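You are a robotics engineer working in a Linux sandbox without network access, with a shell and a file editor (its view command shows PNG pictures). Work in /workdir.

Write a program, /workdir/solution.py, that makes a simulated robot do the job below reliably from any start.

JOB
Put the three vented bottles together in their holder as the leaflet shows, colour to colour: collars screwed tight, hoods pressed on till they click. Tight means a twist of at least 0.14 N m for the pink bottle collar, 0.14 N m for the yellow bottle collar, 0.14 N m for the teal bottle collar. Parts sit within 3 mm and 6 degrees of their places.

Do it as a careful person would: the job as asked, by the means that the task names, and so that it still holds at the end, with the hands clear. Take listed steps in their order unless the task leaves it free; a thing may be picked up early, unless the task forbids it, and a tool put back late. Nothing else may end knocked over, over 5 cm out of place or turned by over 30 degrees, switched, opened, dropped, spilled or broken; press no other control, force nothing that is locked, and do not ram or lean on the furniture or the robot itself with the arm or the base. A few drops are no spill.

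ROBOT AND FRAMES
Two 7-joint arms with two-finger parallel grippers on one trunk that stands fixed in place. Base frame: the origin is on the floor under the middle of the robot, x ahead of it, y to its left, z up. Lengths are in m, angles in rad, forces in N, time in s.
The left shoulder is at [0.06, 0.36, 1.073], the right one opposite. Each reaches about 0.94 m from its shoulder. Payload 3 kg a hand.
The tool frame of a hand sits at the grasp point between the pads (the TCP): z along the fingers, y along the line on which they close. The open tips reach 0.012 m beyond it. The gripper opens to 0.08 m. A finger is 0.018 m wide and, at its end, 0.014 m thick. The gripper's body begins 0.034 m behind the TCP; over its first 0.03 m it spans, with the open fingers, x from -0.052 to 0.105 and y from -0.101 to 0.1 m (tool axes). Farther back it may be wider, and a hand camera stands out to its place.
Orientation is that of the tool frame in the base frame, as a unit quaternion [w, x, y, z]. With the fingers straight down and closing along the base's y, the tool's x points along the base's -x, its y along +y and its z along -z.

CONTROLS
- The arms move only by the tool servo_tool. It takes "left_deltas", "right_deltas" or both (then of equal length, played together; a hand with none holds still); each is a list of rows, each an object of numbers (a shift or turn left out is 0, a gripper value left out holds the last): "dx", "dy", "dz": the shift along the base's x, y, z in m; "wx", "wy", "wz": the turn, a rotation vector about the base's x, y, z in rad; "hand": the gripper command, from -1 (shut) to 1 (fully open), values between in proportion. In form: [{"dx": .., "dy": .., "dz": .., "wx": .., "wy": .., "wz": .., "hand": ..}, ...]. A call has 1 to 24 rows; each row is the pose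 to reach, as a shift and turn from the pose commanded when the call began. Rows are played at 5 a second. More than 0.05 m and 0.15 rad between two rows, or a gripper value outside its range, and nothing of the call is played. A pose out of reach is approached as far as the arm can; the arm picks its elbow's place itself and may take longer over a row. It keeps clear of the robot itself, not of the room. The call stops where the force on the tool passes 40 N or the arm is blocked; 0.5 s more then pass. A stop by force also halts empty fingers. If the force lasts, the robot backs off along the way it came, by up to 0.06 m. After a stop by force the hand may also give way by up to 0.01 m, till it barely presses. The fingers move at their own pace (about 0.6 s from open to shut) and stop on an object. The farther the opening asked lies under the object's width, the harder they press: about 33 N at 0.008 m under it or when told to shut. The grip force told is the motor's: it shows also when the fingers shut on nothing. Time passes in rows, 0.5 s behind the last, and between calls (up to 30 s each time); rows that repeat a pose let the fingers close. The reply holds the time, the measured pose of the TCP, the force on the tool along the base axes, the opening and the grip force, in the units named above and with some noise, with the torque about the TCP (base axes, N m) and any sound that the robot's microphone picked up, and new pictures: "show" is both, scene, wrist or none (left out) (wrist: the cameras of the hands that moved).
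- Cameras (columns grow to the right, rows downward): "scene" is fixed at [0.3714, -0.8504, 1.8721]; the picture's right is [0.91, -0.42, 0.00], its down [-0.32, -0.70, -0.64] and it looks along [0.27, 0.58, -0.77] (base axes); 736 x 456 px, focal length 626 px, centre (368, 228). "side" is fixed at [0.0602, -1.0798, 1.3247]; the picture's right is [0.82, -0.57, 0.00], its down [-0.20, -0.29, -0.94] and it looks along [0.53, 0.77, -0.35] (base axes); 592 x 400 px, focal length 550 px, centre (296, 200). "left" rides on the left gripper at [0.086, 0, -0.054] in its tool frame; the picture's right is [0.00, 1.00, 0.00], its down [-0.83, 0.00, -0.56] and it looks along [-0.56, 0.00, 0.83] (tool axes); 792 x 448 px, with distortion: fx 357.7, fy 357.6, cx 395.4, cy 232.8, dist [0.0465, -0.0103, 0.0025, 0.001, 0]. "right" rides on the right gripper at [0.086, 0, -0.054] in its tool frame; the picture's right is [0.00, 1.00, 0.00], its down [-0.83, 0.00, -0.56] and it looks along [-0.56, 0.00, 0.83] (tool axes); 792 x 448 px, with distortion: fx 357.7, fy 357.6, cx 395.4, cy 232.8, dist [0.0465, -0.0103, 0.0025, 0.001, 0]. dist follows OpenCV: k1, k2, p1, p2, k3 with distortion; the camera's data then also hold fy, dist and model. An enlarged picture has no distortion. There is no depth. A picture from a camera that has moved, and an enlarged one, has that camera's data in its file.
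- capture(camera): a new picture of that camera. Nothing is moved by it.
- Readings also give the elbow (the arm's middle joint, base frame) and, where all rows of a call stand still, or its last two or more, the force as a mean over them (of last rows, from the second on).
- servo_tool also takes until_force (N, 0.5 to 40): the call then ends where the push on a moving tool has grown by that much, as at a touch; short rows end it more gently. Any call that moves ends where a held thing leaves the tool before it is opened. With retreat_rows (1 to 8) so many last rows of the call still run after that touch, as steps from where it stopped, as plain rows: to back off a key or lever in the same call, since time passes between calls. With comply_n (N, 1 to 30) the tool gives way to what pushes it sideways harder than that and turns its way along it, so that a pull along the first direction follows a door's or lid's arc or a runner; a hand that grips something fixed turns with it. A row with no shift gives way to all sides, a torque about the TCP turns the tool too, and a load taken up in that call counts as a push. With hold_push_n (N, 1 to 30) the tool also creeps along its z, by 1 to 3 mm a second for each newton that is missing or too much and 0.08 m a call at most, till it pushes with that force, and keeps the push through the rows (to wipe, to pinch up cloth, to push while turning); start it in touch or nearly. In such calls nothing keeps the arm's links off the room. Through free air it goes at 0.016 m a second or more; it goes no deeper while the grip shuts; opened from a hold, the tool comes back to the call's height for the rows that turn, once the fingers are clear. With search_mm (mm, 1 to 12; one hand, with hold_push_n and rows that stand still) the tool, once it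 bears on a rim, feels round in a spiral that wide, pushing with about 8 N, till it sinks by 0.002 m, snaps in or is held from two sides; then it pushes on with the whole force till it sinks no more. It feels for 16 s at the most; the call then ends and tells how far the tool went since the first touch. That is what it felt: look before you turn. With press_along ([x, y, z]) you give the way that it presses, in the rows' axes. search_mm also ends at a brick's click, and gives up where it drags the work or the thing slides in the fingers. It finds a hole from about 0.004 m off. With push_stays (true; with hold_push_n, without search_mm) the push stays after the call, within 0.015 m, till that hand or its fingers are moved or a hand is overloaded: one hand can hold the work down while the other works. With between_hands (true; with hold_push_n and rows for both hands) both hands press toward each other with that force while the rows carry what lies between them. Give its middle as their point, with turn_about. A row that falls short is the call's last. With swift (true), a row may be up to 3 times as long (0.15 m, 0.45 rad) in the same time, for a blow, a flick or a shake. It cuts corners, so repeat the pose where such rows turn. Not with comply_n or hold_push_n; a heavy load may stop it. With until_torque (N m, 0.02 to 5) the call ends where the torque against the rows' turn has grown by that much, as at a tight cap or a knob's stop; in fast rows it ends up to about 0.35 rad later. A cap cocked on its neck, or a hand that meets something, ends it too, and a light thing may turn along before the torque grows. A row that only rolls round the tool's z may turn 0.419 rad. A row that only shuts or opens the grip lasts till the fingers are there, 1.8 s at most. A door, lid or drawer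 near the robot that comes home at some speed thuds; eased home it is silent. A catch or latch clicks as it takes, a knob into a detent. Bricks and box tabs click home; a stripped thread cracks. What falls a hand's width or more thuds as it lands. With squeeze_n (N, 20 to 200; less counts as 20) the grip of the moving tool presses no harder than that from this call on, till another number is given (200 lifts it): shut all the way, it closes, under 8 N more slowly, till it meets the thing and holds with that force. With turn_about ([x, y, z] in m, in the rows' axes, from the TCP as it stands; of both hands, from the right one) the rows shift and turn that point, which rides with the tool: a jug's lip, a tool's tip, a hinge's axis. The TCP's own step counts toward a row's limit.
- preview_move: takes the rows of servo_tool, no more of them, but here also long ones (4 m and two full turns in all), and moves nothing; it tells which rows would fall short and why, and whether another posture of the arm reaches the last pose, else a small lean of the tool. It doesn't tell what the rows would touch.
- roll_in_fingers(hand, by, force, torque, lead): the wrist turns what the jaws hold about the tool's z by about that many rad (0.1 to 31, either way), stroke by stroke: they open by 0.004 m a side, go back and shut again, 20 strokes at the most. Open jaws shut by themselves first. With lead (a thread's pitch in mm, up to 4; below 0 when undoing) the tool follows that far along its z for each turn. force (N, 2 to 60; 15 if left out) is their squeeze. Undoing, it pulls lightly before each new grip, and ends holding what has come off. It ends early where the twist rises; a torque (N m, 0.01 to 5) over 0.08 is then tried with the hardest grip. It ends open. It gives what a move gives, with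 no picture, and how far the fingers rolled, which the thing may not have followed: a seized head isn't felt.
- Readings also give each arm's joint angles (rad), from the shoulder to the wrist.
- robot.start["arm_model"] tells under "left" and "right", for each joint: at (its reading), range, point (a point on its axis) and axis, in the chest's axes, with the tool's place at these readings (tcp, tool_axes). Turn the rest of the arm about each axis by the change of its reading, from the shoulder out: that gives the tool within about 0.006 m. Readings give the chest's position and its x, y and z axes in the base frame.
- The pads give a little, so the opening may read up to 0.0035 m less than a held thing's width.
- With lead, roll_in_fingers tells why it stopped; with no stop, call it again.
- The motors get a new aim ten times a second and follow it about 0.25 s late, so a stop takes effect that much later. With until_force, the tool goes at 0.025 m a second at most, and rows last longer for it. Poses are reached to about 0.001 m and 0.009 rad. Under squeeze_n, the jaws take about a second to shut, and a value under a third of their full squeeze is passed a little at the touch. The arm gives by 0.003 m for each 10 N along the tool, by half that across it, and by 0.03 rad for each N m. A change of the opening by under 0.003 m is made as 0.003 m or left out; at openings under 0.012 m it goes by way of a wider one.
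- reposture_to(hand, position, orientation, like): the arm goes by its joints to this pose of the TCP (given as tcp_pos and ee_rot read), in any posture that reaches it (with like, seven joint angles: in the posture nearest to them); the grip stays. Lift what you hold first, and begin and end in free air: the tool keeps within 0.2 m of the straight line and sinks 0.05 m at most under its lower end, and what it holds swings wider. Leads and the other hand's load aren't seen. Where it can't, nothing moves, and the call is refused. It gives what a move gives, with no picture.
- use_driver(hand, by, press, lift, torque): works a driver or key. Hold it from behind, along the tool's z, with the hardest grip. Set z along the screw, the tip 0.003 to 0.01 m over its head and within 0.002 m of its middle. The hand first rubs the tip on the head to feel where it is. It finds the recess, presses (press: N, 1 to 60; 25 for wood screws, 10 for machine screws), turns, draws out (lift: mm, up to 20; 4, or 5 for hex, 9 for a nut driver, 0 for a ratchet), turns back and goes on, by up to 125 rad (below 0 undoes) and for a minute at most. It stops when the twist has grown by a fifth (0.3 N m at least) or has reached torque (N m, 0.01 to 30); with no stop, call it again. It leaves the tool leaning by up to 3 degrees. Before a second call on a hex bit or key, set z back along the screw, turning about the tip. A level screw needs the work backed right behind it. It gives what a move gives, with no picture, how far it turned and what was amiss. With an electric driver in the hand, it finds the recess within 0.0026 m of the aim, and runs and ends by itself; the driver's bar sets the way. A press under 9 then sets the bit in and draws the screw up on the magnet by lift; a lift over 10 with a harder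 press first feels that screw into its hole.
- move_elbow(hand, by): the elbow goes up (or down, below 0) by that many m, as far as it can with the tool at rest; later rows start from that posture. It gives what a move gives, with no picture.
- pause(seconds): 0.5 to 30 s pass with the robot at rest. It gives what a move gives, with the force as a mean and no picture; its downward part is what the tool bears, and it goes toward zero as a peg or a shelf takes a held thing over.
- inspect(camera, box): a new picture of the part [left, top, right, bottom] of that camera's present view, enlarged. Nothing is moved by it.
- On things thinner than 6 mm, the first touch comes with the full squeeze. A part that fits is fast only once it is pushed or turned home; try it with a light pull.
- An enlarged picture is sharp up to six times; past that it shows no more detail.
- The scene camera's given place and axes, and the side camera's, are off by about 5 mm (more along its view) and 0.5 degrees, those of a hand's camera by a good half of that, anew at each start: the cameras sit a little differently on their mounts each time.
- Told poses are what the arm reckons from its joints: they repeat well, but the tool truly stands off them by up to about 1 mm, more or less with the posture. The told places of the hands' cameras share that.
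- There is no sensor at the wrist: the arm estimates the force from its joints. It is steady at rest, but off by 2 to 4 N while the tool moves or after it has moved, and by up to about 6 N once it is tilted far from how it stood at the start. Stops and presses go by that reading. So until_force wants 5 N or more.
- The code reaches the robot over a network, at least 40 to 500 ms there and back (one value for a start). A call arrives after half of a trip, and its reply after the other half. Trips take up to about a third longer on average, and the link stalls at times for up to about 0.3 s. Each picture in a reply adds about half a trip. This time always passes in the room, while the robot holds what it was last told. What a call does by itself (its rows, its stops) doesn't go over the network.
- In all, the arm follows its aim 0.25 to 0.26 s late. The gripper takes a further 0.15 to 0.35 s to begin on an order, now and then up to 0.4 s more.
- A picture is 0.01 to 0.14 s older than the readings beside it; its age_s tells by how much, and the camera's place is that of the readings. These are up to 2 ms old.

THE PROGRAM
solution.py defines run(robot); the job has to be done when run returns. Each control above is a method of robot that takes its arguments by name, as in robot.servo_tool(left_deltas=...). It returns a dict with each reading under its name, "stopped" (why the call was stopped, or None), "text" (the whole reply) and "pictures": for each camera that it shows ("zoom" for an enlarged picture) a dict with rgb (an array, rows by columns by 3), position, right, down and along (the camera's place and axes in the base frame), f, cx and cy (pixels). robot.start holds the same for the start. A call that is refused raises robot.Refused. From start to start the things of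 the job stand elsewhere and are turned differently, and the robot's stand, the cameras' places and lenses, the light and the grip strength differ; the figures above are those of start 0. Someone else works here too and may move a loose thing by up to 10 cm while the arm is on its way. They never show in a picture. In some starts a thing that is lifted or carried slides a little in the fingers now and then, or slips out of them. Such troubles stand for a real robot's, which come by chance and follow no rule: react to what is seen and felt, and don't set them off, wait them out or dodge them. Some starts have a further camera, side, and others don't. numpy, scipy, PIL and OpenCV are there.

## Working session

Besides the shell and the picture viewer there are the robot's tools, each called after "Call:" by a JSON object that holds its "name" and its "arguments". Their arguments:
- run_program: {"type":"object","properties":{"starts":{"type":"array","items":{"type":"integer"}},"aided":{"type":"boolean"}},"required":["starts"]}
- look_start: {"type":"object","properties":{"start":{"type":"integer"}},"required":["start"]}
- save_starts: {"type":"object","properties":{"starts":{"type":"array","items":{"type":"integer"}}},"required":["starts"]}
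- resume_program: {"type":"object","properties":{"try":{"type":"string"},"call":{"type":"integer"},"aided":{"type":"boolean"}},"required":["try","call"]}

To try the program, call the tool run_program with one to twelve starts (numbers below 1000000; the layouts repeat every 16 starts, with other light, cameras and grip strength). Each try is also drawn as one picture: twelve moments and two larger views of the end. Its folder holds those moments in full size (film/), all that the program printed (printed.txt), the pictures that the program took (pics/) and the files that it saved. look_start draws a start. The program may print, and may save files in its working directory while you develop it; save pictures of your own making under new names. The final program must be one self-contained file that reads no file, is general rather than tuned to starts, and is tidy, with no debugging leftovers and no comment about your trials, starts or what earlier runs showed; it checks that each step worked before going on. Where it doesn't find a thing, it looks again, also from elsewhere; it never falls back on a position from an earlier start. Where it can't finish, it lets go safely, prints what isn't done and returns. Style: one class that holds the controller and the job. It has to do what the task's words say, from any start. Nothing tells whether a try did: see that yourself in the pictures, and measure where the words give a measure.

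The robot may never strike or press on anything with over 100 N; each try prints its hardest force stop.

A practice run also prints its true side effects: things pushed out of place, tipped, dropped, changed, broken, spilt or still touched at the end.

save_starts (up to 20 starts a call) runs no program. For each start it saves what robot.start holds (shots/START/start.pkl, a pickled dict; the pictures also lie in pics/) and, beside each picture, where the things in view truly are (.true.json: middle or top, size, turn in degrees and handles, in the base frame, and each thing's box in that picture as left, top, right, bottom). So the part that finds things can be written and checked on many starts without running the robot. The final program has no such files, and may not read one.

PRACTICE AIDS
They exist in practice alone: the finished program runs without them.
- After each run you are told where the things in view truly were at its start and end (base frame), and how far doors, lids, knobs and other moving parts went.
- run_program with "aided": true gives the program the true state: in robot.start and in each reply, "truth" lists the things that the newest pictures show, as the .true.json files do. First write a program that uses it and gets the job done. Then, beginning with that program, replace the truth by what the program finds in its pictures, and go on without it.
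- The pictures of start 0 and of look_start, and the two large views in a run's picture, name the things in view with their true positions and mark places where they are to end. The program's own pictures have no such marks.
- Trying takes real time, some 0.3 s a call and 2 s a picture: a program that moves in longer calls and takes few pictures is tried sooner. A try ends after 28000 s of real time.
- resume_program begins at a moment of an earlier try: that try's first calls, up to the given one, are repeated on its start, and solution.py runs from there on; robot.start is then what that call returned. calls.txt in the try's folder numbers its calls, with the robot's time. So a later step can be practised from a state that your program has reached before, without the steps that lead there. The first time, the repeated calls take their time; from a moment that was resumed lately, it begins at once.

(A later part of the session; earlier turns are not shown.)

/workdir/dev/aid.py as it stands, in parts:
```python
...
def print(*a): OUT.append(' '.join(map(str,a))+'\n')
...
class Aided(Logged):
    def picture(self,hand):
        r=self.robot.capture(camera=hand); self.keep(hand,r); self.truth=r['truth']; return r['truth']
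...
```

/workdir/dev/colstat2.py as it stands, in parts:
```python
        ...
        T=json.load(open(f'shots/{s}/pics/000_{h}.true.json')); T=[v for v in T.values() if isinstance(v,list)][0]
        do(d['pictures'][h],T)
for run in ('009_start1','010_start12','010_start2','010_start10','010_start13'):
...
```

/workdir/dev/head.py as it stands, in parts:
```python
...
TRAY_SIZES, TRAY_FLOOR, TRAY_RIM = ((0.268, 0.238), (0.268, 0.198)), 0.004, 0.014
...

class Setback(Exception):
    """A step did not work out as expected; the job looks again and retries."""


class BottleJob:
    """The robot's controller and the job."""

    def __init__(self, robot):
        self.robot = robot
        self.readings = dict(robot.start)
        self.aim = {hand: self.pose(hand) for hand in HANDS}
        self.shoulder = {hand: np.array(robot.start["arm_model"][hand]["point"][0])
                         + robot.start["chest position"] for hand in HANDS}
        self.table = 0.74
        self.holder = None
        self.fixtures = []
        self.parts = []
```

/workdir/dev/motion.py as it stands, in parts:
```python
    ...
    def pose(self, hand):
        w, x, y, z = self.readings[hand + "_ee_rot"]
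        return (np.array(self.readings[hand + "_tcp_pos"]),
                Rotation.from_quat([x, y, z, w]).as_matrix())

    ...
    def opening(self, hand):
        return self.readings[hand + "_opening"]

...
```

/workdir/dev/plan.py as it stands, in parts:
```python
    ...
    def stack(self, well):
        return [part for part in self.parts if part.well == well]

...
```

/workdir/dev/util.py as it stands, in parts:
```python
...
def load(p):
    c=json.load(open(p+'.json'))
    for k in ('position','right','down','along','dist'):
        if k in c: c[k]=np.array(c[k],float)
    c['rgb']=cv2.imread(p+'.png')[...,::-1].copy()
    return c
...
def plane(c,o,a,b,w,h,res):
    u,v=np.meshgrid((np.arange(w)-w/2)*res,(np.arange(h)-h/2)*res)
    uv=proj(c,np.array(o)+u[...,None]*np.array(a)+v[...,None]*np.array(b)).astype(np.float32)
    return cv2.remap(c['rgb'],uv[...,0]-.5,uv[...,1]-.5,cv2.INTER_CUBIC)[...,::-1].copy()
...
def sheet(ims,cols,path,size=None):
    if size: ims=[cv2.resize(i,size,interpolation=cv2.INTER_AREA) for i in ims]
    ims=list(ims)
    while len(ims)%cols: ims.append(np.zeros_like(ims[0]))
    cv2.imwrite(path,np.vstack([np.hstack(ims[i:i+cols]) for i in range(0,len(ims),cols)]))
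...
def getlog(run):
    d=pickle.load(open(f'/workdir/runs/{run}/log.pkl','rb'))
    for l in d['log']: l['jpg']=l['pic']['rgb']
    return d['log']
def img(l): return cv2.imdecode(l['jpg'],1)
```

View /tmp/v/a.png

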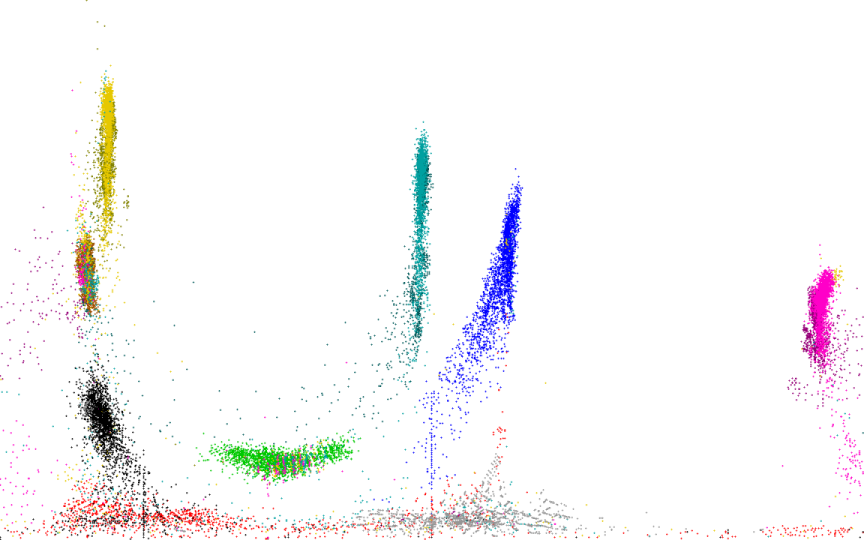

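```bash
cd /workdir; cat > dev/vconst.py <<'EOF'
# Colours, after the picture is balanced on the table top: soft boxes of hue and saturation.
TABLE_TINT = np.array([0.86, 1.0, 0.865])
TINTS = {
    "pink": [((305, 320, 356, 365), (0.14, 0.26, 0.7, 0.8))],
    "yellow": [((33, 38, 60, 68), (0.57, 0.65, 1, 2)), ((40.5, 43, 60, 68), (0.33, 0.45, 1, 2))],
    "teal": [((155, 167, 184, 191), (0.22, 0.34, 1, 2))],
    "blue": [((184, 194, 224, 232), (0.16, 0.3, 1, 2))],
    "cream": [((24, 32, 58, 72), (0.08, 0.14, 0.34, 0.41))],
    "table": [((72, 88, 145, 160), (0.06, 0.1, 0.24, 0.3))],
    "glass": [((-2, -1, 400, 401), (-2, -1, 0.09, 0.13))],
}
# Outlines of the round parts as convex pieces, each a list of (radius, height).
PROFILES = {
    "dot": [[(0.010, 0.0)]],
    "bottle": [[(0.022, 0.0), (0.025, 0.004), (0.0255, 0.066), (0.021, 0.074)], [(0.02, 0.074), (0.02, 0.086)]],
    "vent": [[(0.019, 0.0), (0.019, 0.002)], [(0.009, 0.002), (0.009, 0.0135)]],
    "tube": [[(0.0035, -0.048), (0.0035, 0.0)]],
    "teat": [[(0.0195, 0.0), (0.0195, 0.002)],
             [(0.015, 0.002), (0.015, 0.008), (0.0125, 0.015), (0.007, 0.020)],
             [(0.0055, 0.020), (0.0055, 0.031), (0.004, 0.034)]],
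    "collar": [[(0.0255, 0.0), (0.0255, 0.015), (0.0245, 0.016)], [(0.0222, 0.016), (0.0215, 0.0215)]],
    "hood": [[(0.025, 0.0), (0.025, 0.012), (0.0235, 0.021), (0.019, 0.029), (0.012, 0.034), (0.004, 0.036)]],
}
BAND = [(0.0255, 0.052), (0.0255, 0.066)]

EOF
cat > dev/vision.py <<'EOF'
    # ---------------------------------------------------------------- pictures

    def look(self, hand):
        """Take a picture with a hand's camera."""
        reply = self.robot.capture(camera=hand)
        self.readings.update(reply)
        return self.read_view(hand, reply["pictures"][hand])

    def read_view(self, hand, picture):
        """Balance a picture's colours, and note its camera and where the fingers hide it."""
        rgb = cv2.GaussianBlur(picture["rgb"].astype(np.float32), (0, 0), 0.7) + 0.5
        logs = np.log(rgb[::4, ::4].reshape(-1, 3))
        green = logs[:, 1] - logs[:, ::2].mean(axis=1)
        table = ((green > 0.08) & (green < 0.3) & (np.abs(logs[:, 0] - logs[:, 2]) < 0.4)
                 & (logs[:, 1] > np.log(50)) & (logs[:, 1] < np.log(240)))
        if table.mean() > 0.08:
            tint = np.exp(np.median(logs[table] - logs[table, 1:2], axis=0))
            self.gains[hand] = (TABLE_TINT / tint).astype(np.float32)
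        glare = np.clip((rgb.max(axis=2, keepdims=True) - 235) / 20, 0, 1)
        rgb = rgb * (glare + (1 - glare) * self.gains[hand])
        view = Record(hand=hand, rgb=rgb, hsv=cv2.cvtColor(rgb, cv2.COLOR_RGB2HSV), maps={},
                      told=(np.array(picture["position"]),
                            np.array([picture[name] for name in ("right", "down", "along")]).T),
                      focal=np.array([picture["f"], picture.get("fy", picture["f"])]),
                      centre=np.array([picture["cx"], picture["cy"]]),
                      dist=np.array(picture.get("dist", np.zeros(5))),
                      clear=np.zeros(rgb.shape[:2], np.float32))
        self.mount(view, self.mounts[hand])
        view.clear[2:-2, 2:-2] = 1
        point, axes = self.pose(hand)
        for side in (-1, 1):
            finger = np.array([(x, side * (self.opening(hand) / 2 + y), z) for x in (-0.0105, 0.0105)
                               for z, thick in ((0.0135, 0.016), (-0.012, 0.02), (-0.036, 0.045))
                               for y in (-0.002, thick)])
            pixels = self.project(view, point + finger @ axes.T)
            cv2.fillConvexPoly(view.clear, cv2.convexHull(pixels.astype(np.int32)), 0)
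        return view

    @staticmethod
    def mount(view, error):
        """Place a view's camera, given how far it is shifted and turned on its mount."""
        origin, axes = view.told
        view.origin, view.axes = origin + axes @ error[:3], axes @ Rotation.from_rotvec(error[3:]).as_matrix()

    @staticmethod
    def project(view, points):
        local = (points - view.origin) @ view.axes
        x, y = np.moveaxis(np.clip(local[..., :2] / np.maximum(local[..., 2:], 0.01), -1.6, 1.6), -1, 0)
        k1, k2, p1, p2, k3 = view.dist
        square = x * x + y * y
        scale = 1 + square * (k1 + square * (k2 + square * k3))
        return view.centre + view.focal * np.stack(
            [x * scale + 2 * p1 * x * y + p2 * (square + 2 * x * x),
             y * scale + 2 * p2 * x * y + p1 * (square + 2 * y * y)], axis=-1)

    @staticmethod
    def cast(view, pixels, height):
        """Where the rays through pixels meet a level plane."""
        plain = cv2.undistortPoints(((pixels - view.centre) / view.focal)[:, None], np.eye(3), view.dist)[:, 0]
        rays = np.c_[plain, np.ones(len(plain))] @ view.axes.T
        return view.origin + rays * (height - view.origin[2]) / np.minimum(rays[:, 2:], -0.05)

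    @staticmethod
    def sample(image, pixels):
        return cv2.remap(image, np.atleast_3d(pixels - 0.5).astype(np.float32), None, cv2.INTER_LINEAR)

    @staticmethod
    def tint_map(view, tint):
        """How well each pixel fits a colour, from 0 to 1."""
        if tint == "tray":
            return 1 - BottleJob.tint_map(view, "table")
        if tint not in view.maps:
            hue, saturation, value = np.moveaxis(view.hsv, -1, 0)
            match = np.max([np.interp(hue, hues, (0, 1, 1, 0)) * np.interp(saturation, saturations, (0, 1, 1, 0))
                            for hues, saturations in TINTS[tint]], axis=0)
            match *= np.interp(value, (70, 100) if tint == "glass" else (15, 35), (0, 1))
            view.maps[tint] = match.astype(np.float32)
        return view.maps[tint]

    # ------------------------------------------------------------ model fitting

    @staticmethod
    def frame(axis):
        """Axes whose z is the given direction."""
        across = np.cross(np.eye(3)[np.argmin(np.abs(axis))], axis)
        across /= np.linalg.norm(across)
        return np.array([across, np.cross(axis, across), axis]).T

    @staticmethod
    def lathe(profile, turns=np.linspace(0, 2 * np.pi, 48, endpoint=False)):
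        return np.concatenate([np.c_[r * np.cos(turns), r * np.sin(turns), np.full(len(turns), z)]
                               for r, z in profile])

    def loops(self, view, thing):
        """The closed outlines that a thing shows in a view, each with its colour."""
        tint = {"vent": "blue", "teat": "cream", "tray": "tray"}.get(thing.kind, thing.colour)
        loops = []
        if thing.kind == "tray":
            solids = [np.array([(x * (thing.size[0] / 2 - a), y * (thing.size[1] / 2 - b), z)
                                for x in (-1, 1) for y in (-1, 1) for a, b in ((0, 0.008), (0.008, 0))
                                for z in (0, TRAY_RIM)])]
        else:
            bare = thing.kind == "vent" and getattr(thing, "bare", False)
            solids = [self.lathe(piece) for piece in PROFILES[thing.kind] + bare * PROFILES["tube"]]
        if thing.kind == "bottle":
            x, y, _ = (view.origin - thing.at) @ thing.axes
            half = np.arccos(min(BAND[0][0] / np.hypot(x, y), 0.9))
            turns = np.arctan2(y, x) + np.linspace(-half, half, 25)
            band = np.r_[self.lathe(BAND[:1], turns), self.lathe(BAND[1:], turns[::-1])]
            loops, tint = [(thing.at + band @ thing.axes.T, tint)], "glass"
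        for solid in solids:
            points = thing.at + solid @ thing.axes.T
            hull = cv2.convexHull(self.project(view, points).astype(np.float32), returnPoints=False)
            loops.append((points[hull[:, 0]], tint))
        return loops

    def outline(self, view, thing):
        """Points along a thing's outer outline, with their pixels, outward normals and colour."""
        loops = [(points, self.project(view, points), tint) for points, tint in self.loops(view, thing)]
        for points, pixels, tint in loops:
            edges = np.roll(pixels, -1, axis=0) - pixels
            lengths = np.linalg.norm(edges, axis=1) + 1e-9
            ends = np.cumsum(lengths)
            marks = np.arange(0.5, ends[-1], max(3.0, ends[-1] / 150))
            index = np.searchsorted(ends, marks)
            share = (1 - (ends[index] - marks) / lengths[index])[:, None]
            spots = points[index] * (1 - share) + np.roll(points, -1, axis=0)[index] * share
            sense = np.sign(cv2.contourArea(pixels.astype(np.float32), oriented=True))
            normals = sense * edges[index, ::-1] * (1, -1) / lengths[index, None]
            places = self.project(view, spots)
            outer = np.ones(len(spots), bool)
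            for _, other, other_tint in loops:
                if other is not pixels and other_tint == tint:
                    contour = other.astype(np.float32)
                    outer &= np.array([cv2.pointPolygonTest(contour, place.tolist(), False) < 0
                                       for place in places + 1.5 * normals], bool)
            if outer.any():
                yield spots[outer], places[outer], normals[outer], tint

    def edges(self, view, places, normals, tint, reach):
        """Along each normal, the distance to where the colour ends; NaN where it doesn't."""
        offsets = np.arange(-reach - 3, reach + 3.1, 0.5)
        lines = places[:, None] + offsets[:, None] * normals[:, None]
        clear = self.sample(view.clear, lines) > 0.99
        sides = np.array([[1, 1, 1, 1, 1, 0, 0, 0, -1, -1, -1, -1, -1]], np.float32) / 5
        step = cv2.filter2D(self.sample(self.tint_map(view, tint), lines), -1, sides)
        step *= cv2.erode(clear.astype(np.float32), np.ones_like(sides, np.uint8)) * (np.abs(offsets) <= reach)
        best = np.argmax(step * np.exp(-0.5 * (offsets / reach) ** 2), axis=1)
        slope = np.linalg.norm(np.gradient(self.sample(view.rgb, lines), axis=1), axis=2)
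        found = offsets[best]
        for _ in range(3):
            weights = slope ** 3 * np.exp(-0.5 * ((offsets - found[:, None]) / 1.2) ** 2) + 1e-9
            found = weights @ offsets / weights.sum(axis=1)
        found[step[np.arange(len(best)), best] < 0.35] = np.nan
        return found, clear[:, np.abs(offsets) <= 3].all(axis=1)

    def fit(self, views, thing, freedom, reach=12):
        """A copy of the thing, moved till its outline lies on the edges seen.

        Each row of freedom is a shift and turn that it may make, sized as likely. The copy tells
        the share of its outline that is in view (seen) and, of that, on an edge (support)."""
        first, thing = thing, Record(**vars(thing))
        amounts = np.zeros(len(freedom))
        for width in np.geomspace(reach, 2.5, 5).round():
            rows, misses, main, seen = [], [], [], []
            for view in views:
                for spots, places, normals, tint in self.outline(view, thing):
                    found, clear = self.edges(view, places, normals, tint, width)
                    shifted = self.project(view, spots[:, None] + 1e-4 * np.eye(3))
                    pull = np.einsum("nij,nj->ni", shifted - places[:, None], normals) / 1e-4
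                    rows.append(np.c_[pull, np.cross(spots - thing.at, pull)] @ freedom.T)
                    misses.append(found)
                    main.append(np.full(len(found), tint != "glass"))
                    seen.append(clear)
            if not rows:
                thing.seen = thing.support = 0.0
                return thing
            rows, misses, main, seen = map(np.concatenate, (rows, misses, main, seen))
            valid, change = np.isfinite(misses), np.zeros(len(freedom))
            for scale in np.geomspace(width / 2, max(width / 8, 0.5), 4):
                weights = 0.2 / (1 + ((misses - rows @ change)[valid] / scale) ** 2)
                weighted = rows[valid].T * weights
                change = np.linalg.solve(weighted @ rows[valid] + np.eye(len(freedom)),
                                         weighted @ misses[valid] - amounts)
            amounts += change
            motion = amounts @ freedom
            thing.at, thing.axes = first.at + motion[:3], Rotation.from_rotvec(motion[3:]).as_matrix() @ first.axes
        on_edge = np.abs(np.where(valid, misses - rows @ change, 9)) < 1.3
        thing.seen = (main & seen).sum() / max(main.sum(), 1)
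        thing.support = (main & seen & on_edge).sum() / max((main & seen).sum(), 10)
        return thing

    @staticmethod
    def freedom(level=0.0, height=0.0, lean=0.0, spin=0.0):
        """Likely shifts and turns along the base's axes, for fit."""
        sizes = np.array([level, level, height, lean, lean, spin])
        return np.diag(sizes)[sizes > 0]

EOF
cat > dev/off.py <<'EOF'
"""offline harness"""
import sys,pickle,time; sys.path.insert(0,'/workdir/dev')
from util import *
def build(parts=('head','vision')):
    src=''
    for p in parts:
        s=open(f'/workdir/dev/{p}.py').read()
        if p=='head': s=s.replace('class Setback',open('/workdir/dev/vconst.py').read()+'\nclass Setback')
        src+=s
    g={}; exec(compile(src,'built','exec'),g); return g
def job(g):
    j=object.__new__(g['BottleJob']); j.gains={h:np.ones(3,np.float32) for h in ('left','right')}; j.mounts={h:np.zeros(6) for h in ('left','right')}
    j.table=0.74; j.parts=[]; j.fixtures=[]; j.trays=[]; return j
def view(j,l):
    j.pose=lambda h:l['pose']; j.opening=lambda h:l['opening']
    p=dict(l['pic']); p['rgb']=img(l)[...,::-1]; return j.read_view(l['hand'],p)
def draw(j,v,things,crop=None,z=3):
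    im=np.clip(v.rgb[...,::-1]*(0.7+0.3*v.clear[...,None]),0,255).astype(np.uint8); im=cv2.resize(im,None,fx=z,fy=z,interpolation=cv2.INTER_CUBIC)
    allp=[]
    for t in things:
        for sp,pl,n,tint in j.outline(v,t):
            f,c=j.edges(v,pl,n,tint,3); allp.append(pl)
            for p,d in zip(pl,f): cv2.circle(im,(p*z).astype(int).tolist(),1,(0,255,0) if abs(d)<1.3 else (0,0,255),-1)
    if crop:
        a=np.concatenate(allp); c=((a.min(0)+a.max(0))/2*z).astype(int); h=crop*z//2
        im=cv2.copyMakeBorder(im,h,h,h,h,0); c=np.clip(c,0,[792*z,448*z]); im=im[c[1]:c[1]+2*h,c[0]:c[0]+2*h]
    return im
EOF
cat > dev/t_cal.py <<'EOF'
from off import *
g=build(); R=g['Record']; from scipy.optimize import least_squares
def calib(j,L,hand,idx=range(8),verbose=True):
    ls=[l for l in L if l['hand']==hand and l['stack'][-1]=='survey']; ls=[ls[i] for i in idx]
    H=[t for t in ls[0]['truth'] if 'holder' in t['name']][0]; h0=np.r_[H['centre'][:2],np.radians(H['yaw']+90),0.776]
    def dots(h):
        c,s=np.cos(h[2]),np.sin(h[2]); return np.array([[h[0]-0.032*c-s*y,h[1]-0.032*s+c*y,h[3]] for y in (.09,0,-.09)])
    obs=[]
    for l in ls:
        v=view(j,l)
        for k,c in enumerate(g['COLOURS']):
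            t=j.fit([v],R(kind='dot',colour=c,at=dots(h0)[k],axes=np.eye(3)),j.freedom(0.01),14)
            if t.seen>0.95 and t.support>0.7: obs.append((v,k,j.project(v,t.at),t.support))
    def res(x):
        r=[]
        for v,k,p,_ in obs: j.mount(v,x[:6]); r.append(j.project(v,dots(x[6:])[k])-p)
        return np.r_[np.ravel(r),x[:3]/0.003*0.4,x[3:6]/0.005*0.4]
    s=least_squares(res,np.r_[np.zeros(6),h0],x_scale=0.003); j.mounts[hand]=s.x[:6]
    if verbose: print(hand,len(obs),'rms %.2f'%np.sqrt(np.mean(s.fun[:-6]**2)),'sup %.2f'%np.mean([o[3] for o in obs]),'mount',(s.x[:6]*1000).round(1),'holder err',((s.x[6:]-h0)*1000).round(1))
    return s.x
if __name__=='__main__':
  for run in ('009_start1','010_start12','010_start2','010_start3','010_start5','010_start10','010_start13'):
    L=getlog(run); j=job(g)
    for hand in ('left','right'): t=time.time(); calib(j,L,hand); j.mounts[hand]*=0; calib(j,L,hand,(1,3,4,5))
EOF
cd dev; time python3 t_cal.py
```

```text
left 20 rms 0.23 sup 0.97 mount [-1.3  0.9  2.4  1.2 -3.7 -3.5] holder err [-4.  -0.3 -4.4 -0.4]
left 11 rms 0.20 sup 0.97 mount [-1.2  0.9  2.3  1.3 -4.1 -4.9] holder err [-4.  -0.3 -2.2 -0.5]
right 18 rms 0.27 sup 0.99 mount [ 0.1  1.5  4.6 -0.8  2.8  6.4] holder err [-3.2  1.1 -1.3 -2.4]
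right 10 rms 0.18 sup 1.00 mount [ 0.   2.9  2.2 -1.6  3.2  4.3] holder err [-3.3  1.3  1.8  0.4]
left 22 rms 0.30 sup 0.97 mount [ 2.2 -2.2 -2.9  0.8 -2.4  5.9] holder err [-2.4  0.4 -2.7 -0.6]
left 11 rms 0.13 sup 0.97 mount [ 2.2 -3.1 -1.5  1.5 -1.8  1.1] holder err [-2.4  0.6  3.5 -2.4]
right 20 rms 0.21 sup 0.99 mount [-4.6  0.2  2.1 -3.   2.  -5. ] holder err [-3.  -0.2 -1.1 -0.3]
right 10 rms 0.21 sup 0.99 mount [-4.8  0.9  1.7 -0.9  2.5 -3.5] holder err [-2.9 -0.2 -2.2  0.3]
left 23 rms 0.24 sup 0.99 mount [-0.4 -1.5 -4.8 -0.8  0.  -1.3] holder err [-2.7  0.7  3.7 -0.1]
left 11 rms 0.19 sup 0.99 mount [-0.5 -3.1 -2.7 -1.1 -0.2  0.2] holder err [-2.7  0.6  2.2 -2.8]
right 20 rms 0.26 sup 0.98 mount [-0.4 -2.7 -3.3  1.6 -1.9  1.6] holder err [-2.2 -1.4  0.8 -0.6]
right 11 rms 0.16 sup 0.96 mount [-0.2 -3.5 -2.6  0.1 -3.1 -0.9] holder err [-2.3 -1.2  2.9 -1.5]
left 19 rms 0.17 sup 1.00 mount [ 0.6  3.1  2.4  5.3  1.1 -0.3] holder err [-1.5  0.9 -1.3  1. ]
left 9 rms 0.09 sup 0.99 mount [0.5 2.7 3.  5.3 1.1 1.3] holder err [-1.5  0.9 -2.1  0.2]
right 17 rms 0.23 sup 1.00 mount [ 4.3  0.1  0.8  1.8 -1.6  2.6] holder err [-4.  -0.4 -1.7 -1.1]
right 9 rms 0.15 sup 1.00 mount [ 4.3  0.4  0.4  2.2 -2.   3.5] holder err [-4.  -0.4 -1.4 -0.8]
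left 19 rms 0.20 sup 0.98 mount [1.4 0.1 1.8 2.2 0.7 0.9] holder err [-3.5 -1.2  1.   0.4]
left 9 rms 0.15 sup 0.96 mount [1.1 0.  2.  2.2 1.9 2.2] holder err [-3.5 -1.2 -0.1  0.4]
right 22 rms 0.29 sup 0.98 mount [ 0.9 -2.2 -2.8 -2.6  4.6 -4.2] holder err [-2.8  0.3 -0.9 -0.6]
right 10 rms 0.20 sup 0.98 mount [ 1.4 -1.7 -2.9 -0.3  1.6 -0.2] holder err [-2.8  0.2 -6.2 -0.6]
left 17 rms 0.24 sup 0.97 mount [ 1.2 -0.1 -2.2  1.7  0.6 -2.6] holder err [-2.4  0.3 -1.  -0.6]
left 10 rms 0.17 sup 0.96 mount [ 1.  -1.7 -0.3 -0.3  1.2  0.3] holder err [-2.4  0.3 -3.9 -2.7]
right 17 rms 0.27 sup 0.97 mount [-2.1  1.2  2.3  1.1 -2.6 -3.2] holder err [-3.1 -1.5 -1.6 -0.7]
right 10 rms 0.29 sup 0.94 mount [-2.   0.8  2.8  0.6 -3.2 -4.3] holder err [-3.1 -1.5 -0.1 -1.3]
left 17 rms 0.56 sup 1.00 mount [ 0.6 -1.3  0.4  0.1 -0.6 -6.8] holder err [-4.   1.   6.9  0.4]
left 8 rms 0.39 sup 1.00 mount [ 0.4  1.1 -2.2  1.5  0.6 -2.7] holder err [-3.9  0.6  2.1  4.6]
right 21 rms 0.52 sup 0.98 mount [-0.4 -3.7 -1.  -4.1 -2.8 -0.9] holder err [-3.3 -0.2 -2.3 -3.2]
right 11 rms 0.42 sup 0.98 mount [-0.4 -2.8 -3.  -6.1 -2.2 -4.8] holder err [-3.3  0.1  3.1 -0.6]
real	0m13.381s
user	0m11.912s
sys	0m1.193s
```

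```bash
cd /workdir/dev; cat > t_cal.py <<'EOF'
from off import *
g=build(); R=g['Record']; from scipy.optimize import least_squares
UP=np.array([0,0,1.])
NAMES={'bottle':'vented','vent':'vent tube','teat':'teat','collar':'collar','hood':'hood'}
LIFT={'bottle':0.043,'vent':-0.017,'teat':0.017,'collar':0.0108,'hood':0.018}
def truth(T):
    out=[]
    for t in T:
        for k,n in NAMES.items():
            if n in t['name']:
                c=t['name'].split()[0]; out.append(R(kind=k,colour=c if c in g['COLOURS'] else None,at=np.array(t['centre'])-LIFT[k]*UP,axes=np.eye(3),tilt=t['tilt']))
    return out
def calib(j,L,hand,idx=range(8),verbose=False):
    ls=[l for l in L if l['hand']==hand and l['stack'][-1]=='survey']; ls=[ls[i] for i in idx]
    H=[t for t in ls[0]['truth'] if 'holder' in t['name']][0]; h0=np.r_[H['centre'][:2],np.radians(H['yaw']+90),0.776]
    def dots(h):
        c,s=np.cos(h[2]),np.sin(h[2]); return np.array([[h[0]-0.035*c-s*y,h[1]-0.035*s+c*y,h[3]] for y in (.09,0,-.09)])
    obs=[]
    for l in ls:
        v=view(j,l)
        for k,c in enumerate(g['COLOURS']):
            t=j.fit([v],R(kind='dot',colour=c,at=dots(h0)[k],axes=np.eye(3)),j.freedom(0.01),14)
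            if t.seen>0.95 and t.support>0.7: obs.append((v,k,j.project(v,t.at),t.support))
    def res(x):
        r=[]
        for v,k,p,_ in obs: j.mount(v,x[:6]); r.append(j.project(v,dots(x[6:])[k])-p)
        return np.r_[np.ravel(r),x[:3]/0.003*0.6,x[3:6]/0.004*0.6,(x[9]-0.776)/0.0005*0.6]
    s=least_squares(res,np.r_[np.zeros(6),h0],x_scale=0.003); j.mounts[hand]=s.x[:6]
    if verbose: print(hand,len(obs),'rms %.2f'%np.sqrt(np.mean(s.fun[:-7]**2)),'mount',(s.x[:6]*1000).round(1),'holder err',((s.x[6:]-h0)*1000).round(1))
    return s.x
def setup(run):
    L=getlog(run); j=job(g)
    for h in ('left','right'): calib(j,L,h)
    return L,j
EOF
cat > t_prof.py <<'EOF'
from t_cal import *
L,j=setup('010_start12'); ims=[]
for i in (21,22,23,30,31,32,42,43,49,57,58,64,65,66,73):
    l=L[i]; v=view(j,l); tcp=l['pose'][0]
    P=[t for t in truth(l['truth'])]; d=[np.linalg.norm((t.at-tcp)[:2])*10-t.at[2] for t in P]
    if i==64: d=[x+(t.kind!='collar') for x,t in zip(d,P)]
    t=P[int(np.argmin(d))]; held=t.at[2]>0.86; t.bare=held
    f=j.fit([v],t,j.freedom(0.005,0.003 if held else 0,0.03 if held else 0))
    print(i,t.kind,held,((f.at-t.at)*1000).round(1),f.axes[:,2].round(3),round(f.seen,2),round(f.support,2))
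    s=260 if held else 160
    ims.append(cv2.resize(draw(j,v,[f],s),(400,400),interpolation=cv2.INTER_AREA))
sheet(ims,4,'/tmp/v/a.png')
EOF
python3 t_prof.py
```

```text
21 bottle False [-0.6  0.5  0. ] [0. 0. 1.] 1.0 0.77
22 bottle True [ 0.9  0.9 -2.1] [-0.006 -0.011  1.   ] 0.61 0.82
23 bottle False [-0.4  0.3  0. ] [0. 0. 1.] 1.0 0.77Traceback (most recent call last):
  File "/workdir/dev/t_prof.py", line 8, in <module>
    f=j.fit([v],t,j.freedom(0.005,0.003 if held else 0,0.03 if held else 0))
  File "built", line 258, in fit
  File "built", line 210, in outline
  File "built", line 195, in loops
TypeError: can't multiply sequence by non-int of type 'numpy.bool'
```

View /tmp/v/a.png

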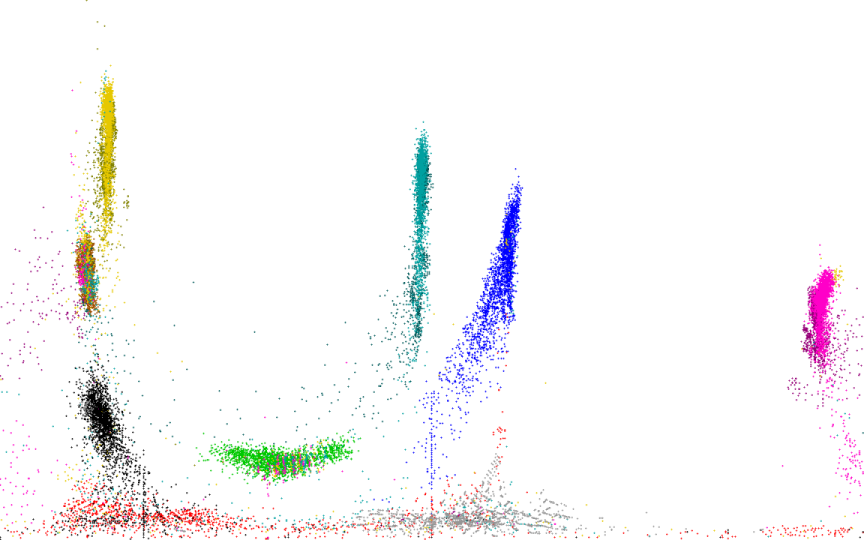

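```bash
cd /workdir/dev; sed -i 's/held=t.at\[2\]>0.86/held=bool(t.at[2]>0.86)/' t_prof.py; python3 t_prof.py
```

```text
21 bottle False [-0.6  0.5  0. ] [0. 0. 1.] 1.0 0.77
22 bottle True [ 0.9  0.9 -2.1] [-0.006 -0.011  1.   ] 0.61 0.82
23 bottle False [-0.4  0.3  0. ] [0. 0. 1.] 1.0 0.77
30 vent False [-0.1  0.3  0. ] [0. 0. 1.] 1.0 0.52
31 vent True [ 1.6  0.5 -1.5] [-0.018 -0.008  1.   ] 0.61 0.77
32 vent False [-0.2  0.4  0. ] [0. 0. 1.] 1.0 0.47
42 teat False [-0.  -0.5  0. ] [0. 0. 1.] 1.0 0.76
43 teat True [ 1.5 -1.6 -2. ] [0.005 0.005 1.   ] 0.62 0.17
49 teat False [0.9 0.2 0. ] [0. 0. 1.] 1.0 0.64
57 collar False [-0.4 -0.5  0. ] [0. 0. 1.] 1.0 0.8
58 collar True [ 1.4 -1.8 -2.6] [0.033 0.045 0.998] 0.69 0.56
64 collar False [0.2 0.  0. ] [0. 0. 1.] 1.0 0.83
65 hood False [0.1 0.2 0. ] [0. 0. 1.] 1.0 0.5
66 hood True [ 1.7  0.2 -2.4] [-0.015  0.     1.   ] 0.37 0.91
73 hood False [ 2.9 -0.4  0. ] [0. 0. 1.] 1.0 0.27
```

View /tmp/v/a.png

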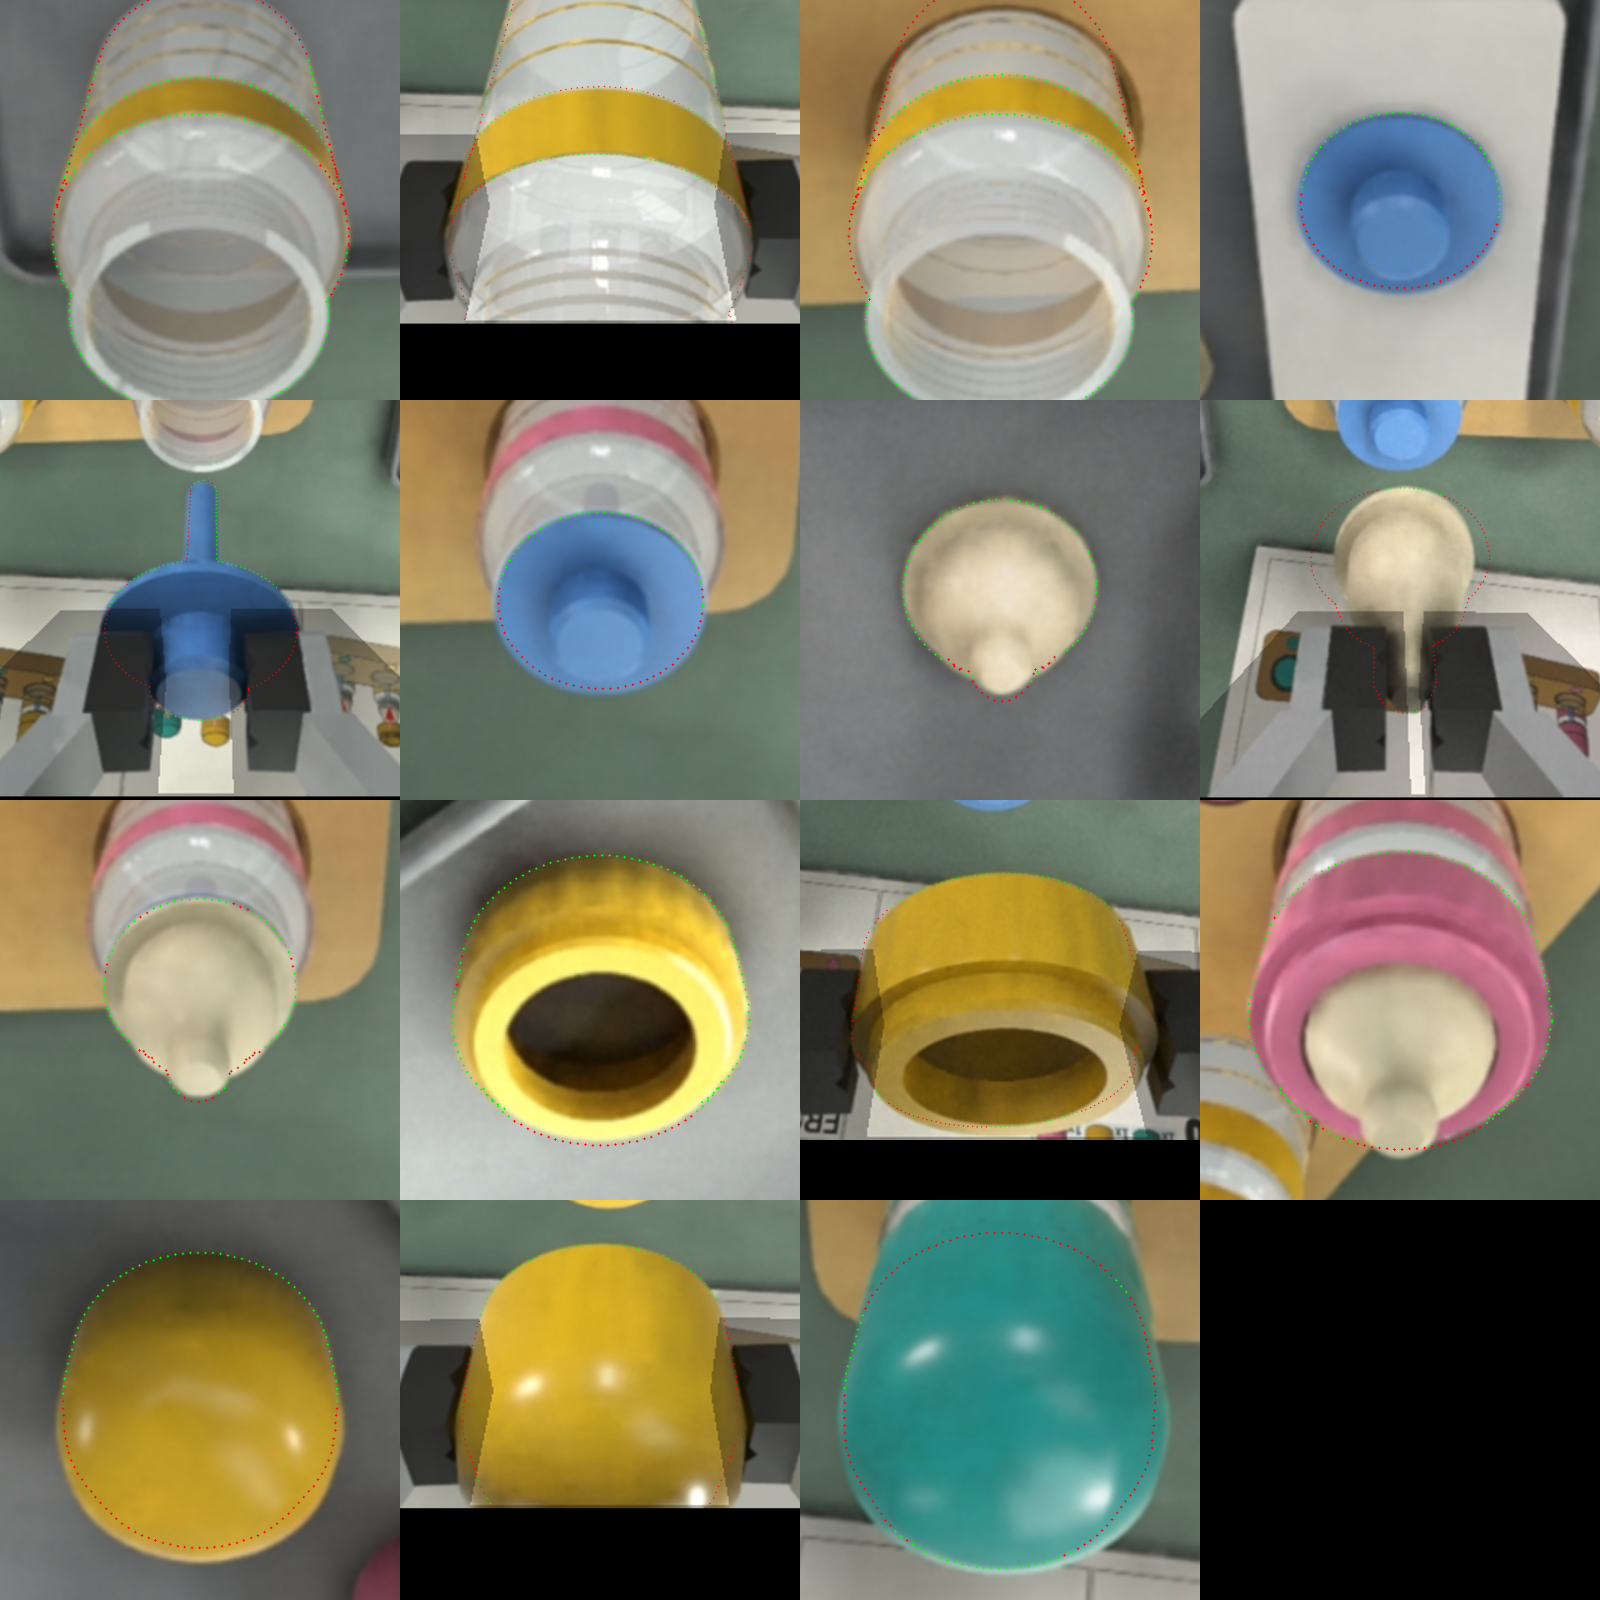

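```bash
cd /workdir/dev; cat > t_prof2.py <<'EOF'
from t_cal import *
PR=g['PROFILES']
SPEC={
 'vent':(lambda p:[[(p[0],0),(p[0],p[1])],[(p[2],p[1]),(p[2],p[3])]],[.019,.003,.009,.0135]),
 'teat':(lambda p:[[(p[0],0),(p[0],p[1])],[(p[2],p[1]),(p[3],.009),(p[4],.015),(p[5],.020)],[(p[6],.020),(p[6],p[7]),(p[8],p[9])]],[.0195,.002,.015,.0148,.0125,.008,.0055,.030,.004,.0335]),
 'collar':(lambda p:[[(p[0],0),(p[1],p[2]),(p[3],p[4])],[(p[5],p[4]),(p[5],p[6])]],[.0253,.0253,.015,.0245,.016,.0218,.021]),
 'hood':(lambda p:[[(p[0],0),(p[1],.012),(p[2],.019),(p[3],.025),(p[4],.030),(p[5],.034),(p[6],.036)]],[.025,.025,.0245,.023,.02,.015,.008]),
 'bottle':(None,[.0255,.052,.066])}
inst={k:[] for k in SPEC}
for run,step in (('009_start1',3),('010_start12',2),('010_start2',3),('010_start10',3)):
    L,j=setup(run)
    for l in L[16::step]:
        if l['hand']=='scene': continue
        v=view(j,l); del v.hsv
        v=view(j,l); used=False
        for t in truth(l['truth']):
            d=np.linalg.norm(t.at-v.origin); p=j.project(v,t.at+0.02*UP)
            if t.at[2]>0.84 or t.tilt>0 or d>0.25 or not(60<p[0]<730 and 50<p[1]<310) or (t.kind in('collar','hood') and t.at[2]>0.76): continue
            t.at[2]=min((0.744,0.748,0.797,0.834,0.836),key=lambda z:abs(z-t.at[2]))
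            f=j.fit([v],t,j.freedom(0.003),6)
            if f.seen>0.9 and f.support>0.3 and len(inst[t.kind])<200: inst[t.kind].append((v,t))
        v.hsv=None if len(v.maps)>=7 else v.hsv
for kind,(mk,p0) in SPEC.items():
    I=inst[kind][::max(1,len(inst[kind])//30)]; p=p0=np.array(p0)
    def setp(p):
        if mk: PR[kind]=mk(p)
        else: g['BAND'][:]=[(p[0],p[1]),(p[0],p[2])]
    for it in range(3):
        setp(p); data=[]
        for v,t in I:
            f=j.fit([v],t,j.freedom(0.003),6); E=[]
            if f.support<0.3+0.15*it: continue
            for sp,pl,n,tint in j.outline(v,f):
                if tint=='glass': continue
                d,c=j.edges(v,pl,n,tint,5); ok=np.isfinite(d); E.append((pl+n*d[:,None])[ok][::2])
            data.append((v,f,np.concatenate(E),t))
        def sd(v,f,E,dx=0):
            ff=R(**vars(f)); ff.at=f.at+dx
            C=[j.project(v,P).astype(np.float32) for P,tint in j.loops(v,ff) if tint!='glass']
            return np.array([max(cv2.pointPolygonTest(c,e,True) for c in C) for e in E.tolist()])
        J=[np.c_[sd(v,f,E,np.array([2e-4,0,0]))-sd(v,f,E),sd(v,f,E,np.array([0,2e-4,0]))-sd(v,f,E)]/2e-4 for v,f,E,t in data]
        def res(q):
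            setp(q); out=[]
            for (v,f,E,t),Jd in zip(data,J):
                r=sd(v,f,E); w=1/(1+r*r); A=Jd.T*w
                d=np.linalg.solve(A@Jd+np.eye(2)/0.0005**2,-A@r-(f.at-t.at)[:2]/0.0005**2); out+=[r+Jd@d,((f.at-t.at)[:2]+d)/0.0005]
            return np.r_[np.concatenate(out),(q-p0)/0.0004]
        s=least_squares(res,p,loss='cauchy',f_scale=0.7,diff_step=None,x_scale=1e-3,jac=lambda q:np.array([(res(q+1e-4*e)-res(q-1e-4*e))/2e-4 for e in np.eye(len(q))]).T,max_nfev=5); p=s.x
    print(kind,len(data),(p*1000).round(2),'med',np.median(np.abs(s.fun)).round(2),'sup',np.mean([d[1].support for d in data]).round(2),'err',(np.mean([d[1].at-d[3].at for d in data],0)*1000).round(2),(np.std([d[1].at-d[3].at for d in data],0)*1000).round(2),flush=True)
EOF
time python3 t_prof2.py
```

```text
vent 42 [19.66  1.64  8.31 12.11] med 0.16 sup 0.97 err [-0.23 -0.45  0.  ] [0.5 0.8 0. ]
teat 25 [19.52  2.1  15.   16.05 13.71  8.85  5.5  30.63  6.2  18.99] med 0.32 sup 0.88 err [-0.52 -0.27  0.  ] [0.66 0.82 0.  ]
collar 7 [25.22 25.45 15.09 24.49 15.99 21.53 20.7 ] med 0.24 sup 0.98 err [-0.42  0.59  0.  ] [0.38 1.07 0.  ]
hood 11 [24.7  24.88 24.95 23.88 21.97 15.    8.  ] med 0.21 sup 0.97 err [-0.75 -0.26  0.  ] [0.85 0.44 0.  ]
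bottle 47 [25.71 51.76 65.05] med 0.18 sup 0.79 err [-0.42 -0.42  0.  ] [0.49 0.81 0.  ]
real	0m22.224s
user	0m21.359s
sys	0m1.536s
```

```bash
cd /workdir/dev; python3 - <<'EOF'
s=open('vconst.py').read()
a=s.index('PROFILES = {'); 
s=s[:a]+'''PROFILES = {
    "dot": [[(0.010, 0.0)]],
    "bottle": [[(0.023, 0.0), (0.025, 0.003), (0.0253, 0.066), (0.021, 0.074)], [(0.02, 0.074), (0.02, 0.086)]],
    "vent": [[(0.0196, 0.0), (0.0196, 0.0018)], [(0.0087, 0.0018), (0.0087, 0.0128)]],
    "tube": [[(0.0037, -0.048), (0.0037, 0.0)]],
    "teat": [[(0.0195, 0.0), (0.0195, 0.002)],
             [(0.016, 0.002), (0.016, 0.009), (0.0137, 0.015), (0.0088, 0.020)],
             [(0.0055, 0.020), (0.0055, 0.0306), (0.002, 0.033)]],
    "collar": [[(0.0252, 0.0), (0.0254, 0.015), (0.0245, 0.016)], [(0.0215, 0.016), (0.0215, 0.0207)]],
    "hood": [[(0.0247, 0.0), (0.0249, 0.019), (0.0239, 0.025), (0.022, 0.030), (0.015, 0.034), (0.008, 0.036)]],
}
BAND = [(0.0257, 0.0518), (0.0257, 0.065)]

'''
open('vconst.py','w').write(s)
s=open('vision.py').read()
s=s.replace('''for x in (-0.0105, 0.0105)
                               for z, thick in ((0.0135, 0.016), (-0.012, 0.02), (-0.036, 0.045))
                               for y in (-0.002, thick)])''','''for x in (-0.0095, 0.0095)
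                               for z, inner, outer in ((0.012, 0, 0.015), (-0.01, 0, 0.018), (-0.036, 0.012, 0.042))
                               for y in (inner, outer)])''')
open('vision.py','w').write(s)
EOF
cat > t_held.py <<'EOF'
from t_cal import *
ims=[]
for run in ('009_start1','010_start12','010_start2','010_start10'):
  L,j=setup(run); n={}
  for i,l in enumerate(L):
    if l['hand']=='scene' or l['stack'][-2]!='put' or abs(l['pose'][0][2]-0.935)>0.003: continue
    tcp,ax=l['pose']; P=truth(l['truth']); t=min(P,key=lambda t:np.linalg.norm(t.at-tcp+0.02*UP))
    if t.at[2]<0.86: continue
    v=view(j,l); t.bare=True; best=None
    for sq in ((1,0.9,0.8,0.7,0.6) if t.kind=='teat' else (1,)):
        t.axes=np.eye(3)-(1-sq)*np.outer(ax[:,1],ax[:,1])
        f=j.fit([v],t,j.freedom(0.005,0.004,0.03)); f.sq=sq
        if best is None or f.support>best.support: best=f
    f=best; n[t.kind]=n.get(t.kind,0)+1
    if n[t.kind]>2: continue
    print(run[4:],i,l['hand'][0],t.kind,'err tool',(ax.T@(f.at-t.at)*1000).round(1),'y',round(1000*(f.at-tcp)@ax[:,1],1),'lean',f.axes[:2,2].round(3),t.tilt,round(f.seen,2),round(f.support,2),f.sq,l['opening'])
    if run=='010_start12' and n[t.kind]==1 or (t.kind=='teat' and run=='009_start1' and n[t.kind]==1): ims.append(cv2.resize(draw(j,v,[f],280),(500,500),interpolation=cv2.INTER_AREA))
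sheet(ims,3,'/tmp/v/a.png')
EOF
python3 t_held.py
```

```text
start1 17 l bottle err tool [ 1.7 -0.8 -0.4] y -0.7 lean [0.006 0.007] 1 0.69 1.0 1 0.0505
start1 20 l bottle err tool [ 0.4 -0.9  0.3] y -1.1 lean [0.    0.006] 0 0.69 0.99 1 0.0505
start1 26 l vent err tool [-0.3 -0.8  0.9] y -0.2 lean [-0.002 -0.01 ] 1 0.68 0.84 1 0.0169
start1 29 r vent err tool [0.6 0.5 0.4] y 1.2 lean [-0.027 -0.008] 0 0.74 0.72 1 0.0166
start1 35 r teat err tool [ 0.9  1.1 -2. ] y 2.0 lean [-0.001  0.008] 0 0.75 0.78 0.7 0.0067
start1 40 l teat err tool [ 1.9 -0.2 -1.1] y -0.3 lean [ 0.001 -0.006] 0 0.69 0.75 1 0.0097
start1 59 r collar err tool [ 0.5  1.6 -0.3] y 1.2 lean [-0.011  0.006] 0 0.78 0.81 1 0.0503
start1 70 r collar err tool [0.  0.7 0.2] y 0.9 lean [-0.004  0.001] 0 0.79 0.76 1 0.0503
start1 89 l hood err tool [-2.2 -0.6  3.7] y -0.1 lean [-0.012 -0.001] 0 0.37 0.98 1 0.0477
start1 92 l hood err tool [-1.9 -1.2  3.3] y -0.4 lean [-0.009 -0.001] 0 0.39 0.86 1 0.0475
start12 17 l bottle err tool [ 0.9 -0.2 -0.4] y 0.4 lean [0.006 0.007] 0 0.69 1.0 1 0.0503
start12 22 l bottle err tool [0.5 0.5 0.8] y -0.1 lean [ 0.007 -0.006] 0 0.69 1.0 1 0.0503
start12 31 l vent err tool [-1.7  0.4  0.7] y 0.5 lean [-0.019 -0.005] 0 0.67 0.95 1 0.0172
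start12 34 r vent err tool [-1.3 -0.6  0.9] y 0.2 lean [-0.005  0.001] 0 0.69 0.94 1 0.0172
start12 43 r teat err tool [-2.1 -0.8  2.6] y -0.6 lean [-0.013 -0.007] 0 0.68 0.89 0.8 0.0078
start12 48 l teat err tool [ 0.4  0.  -0.7] y 0.8 lean [-0.004 -0.002] 0 0.64 0.82 1 0.0097
start12 54 r collar err tool [ 0.2 -0.9  0.3] y 0.1 lean [-0.007 -0.003] 0 0.51 0.83 1 0.0503
start12 58 r collar err tool [ 0.5 -1.7  1.2] y -1.3 lean [0.034 0.033] 0 0.78 0.52 1 0.0503
start12 66 l hood err tool [-1.8  0.3  3. ] y 0.2 lean [-0.006  0.001] 0 0.39 0.9 1 0.0484
start12 69 l hood err tool [-2.9 -0.2  3. ] y 0.2 lean [-0.001  0.001] 1 0.4 0.93 1 0.048
start2 17 l bottle err tool [-0.1  0.   1. ] y -0.2 lean [0.003 0.011] 0 0.7 1.0 1 0.0505
start2 22 l bottle err tool [0.2 0.9 0.3] y 0.3 lean [0.006 0.002] 0 0.71 1.0 1 0.0505
start2 36 r vent err tool [-1.3 -1.2  1.2] y 0.4 lean [-0.01  -0.005] 0 0.67 0.96 1 0.0168
start2 39 l vent err tool [-1.5  1.2  1.6] y 0.3 lean [-0.015 -0.005] 0 0.68 0.97 1 0.0168
start2 45 r teat err tool [-3.7 -0.8  3.3] y -0.3 lean [-0.016  0.   ] 0 0.67 0.87 0.9 0.009
start2 52 r teat err tool [-2.  -1.2  2. ] y 0.5 lean [-0.017 -0.004] 0 0.73 0.71 0.9 0.009
start10 17 l bottle err tool [0.5 0.7 0.5] y 0.4 lean [0.006 0.011] 1 0.68 1.0 1 0.0499
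start10 20 l bottle err tool [-0.1 -0.5  1.9] y -0.2 lean [0.019 0.016] 0 0.71 1.0 1 0.0505
start10 36 r vent err tool [-1.1 -1.1  1.5] y -1.2 lean [-0.004 -0.001] 0 0.68 0.89 1 0.0171
start10 39 r vent err tool [-0.3 -0.8  0.3] y -1.3 lean [-0.024  0.   ] 0 0.72 0.72 1 0.0168
```

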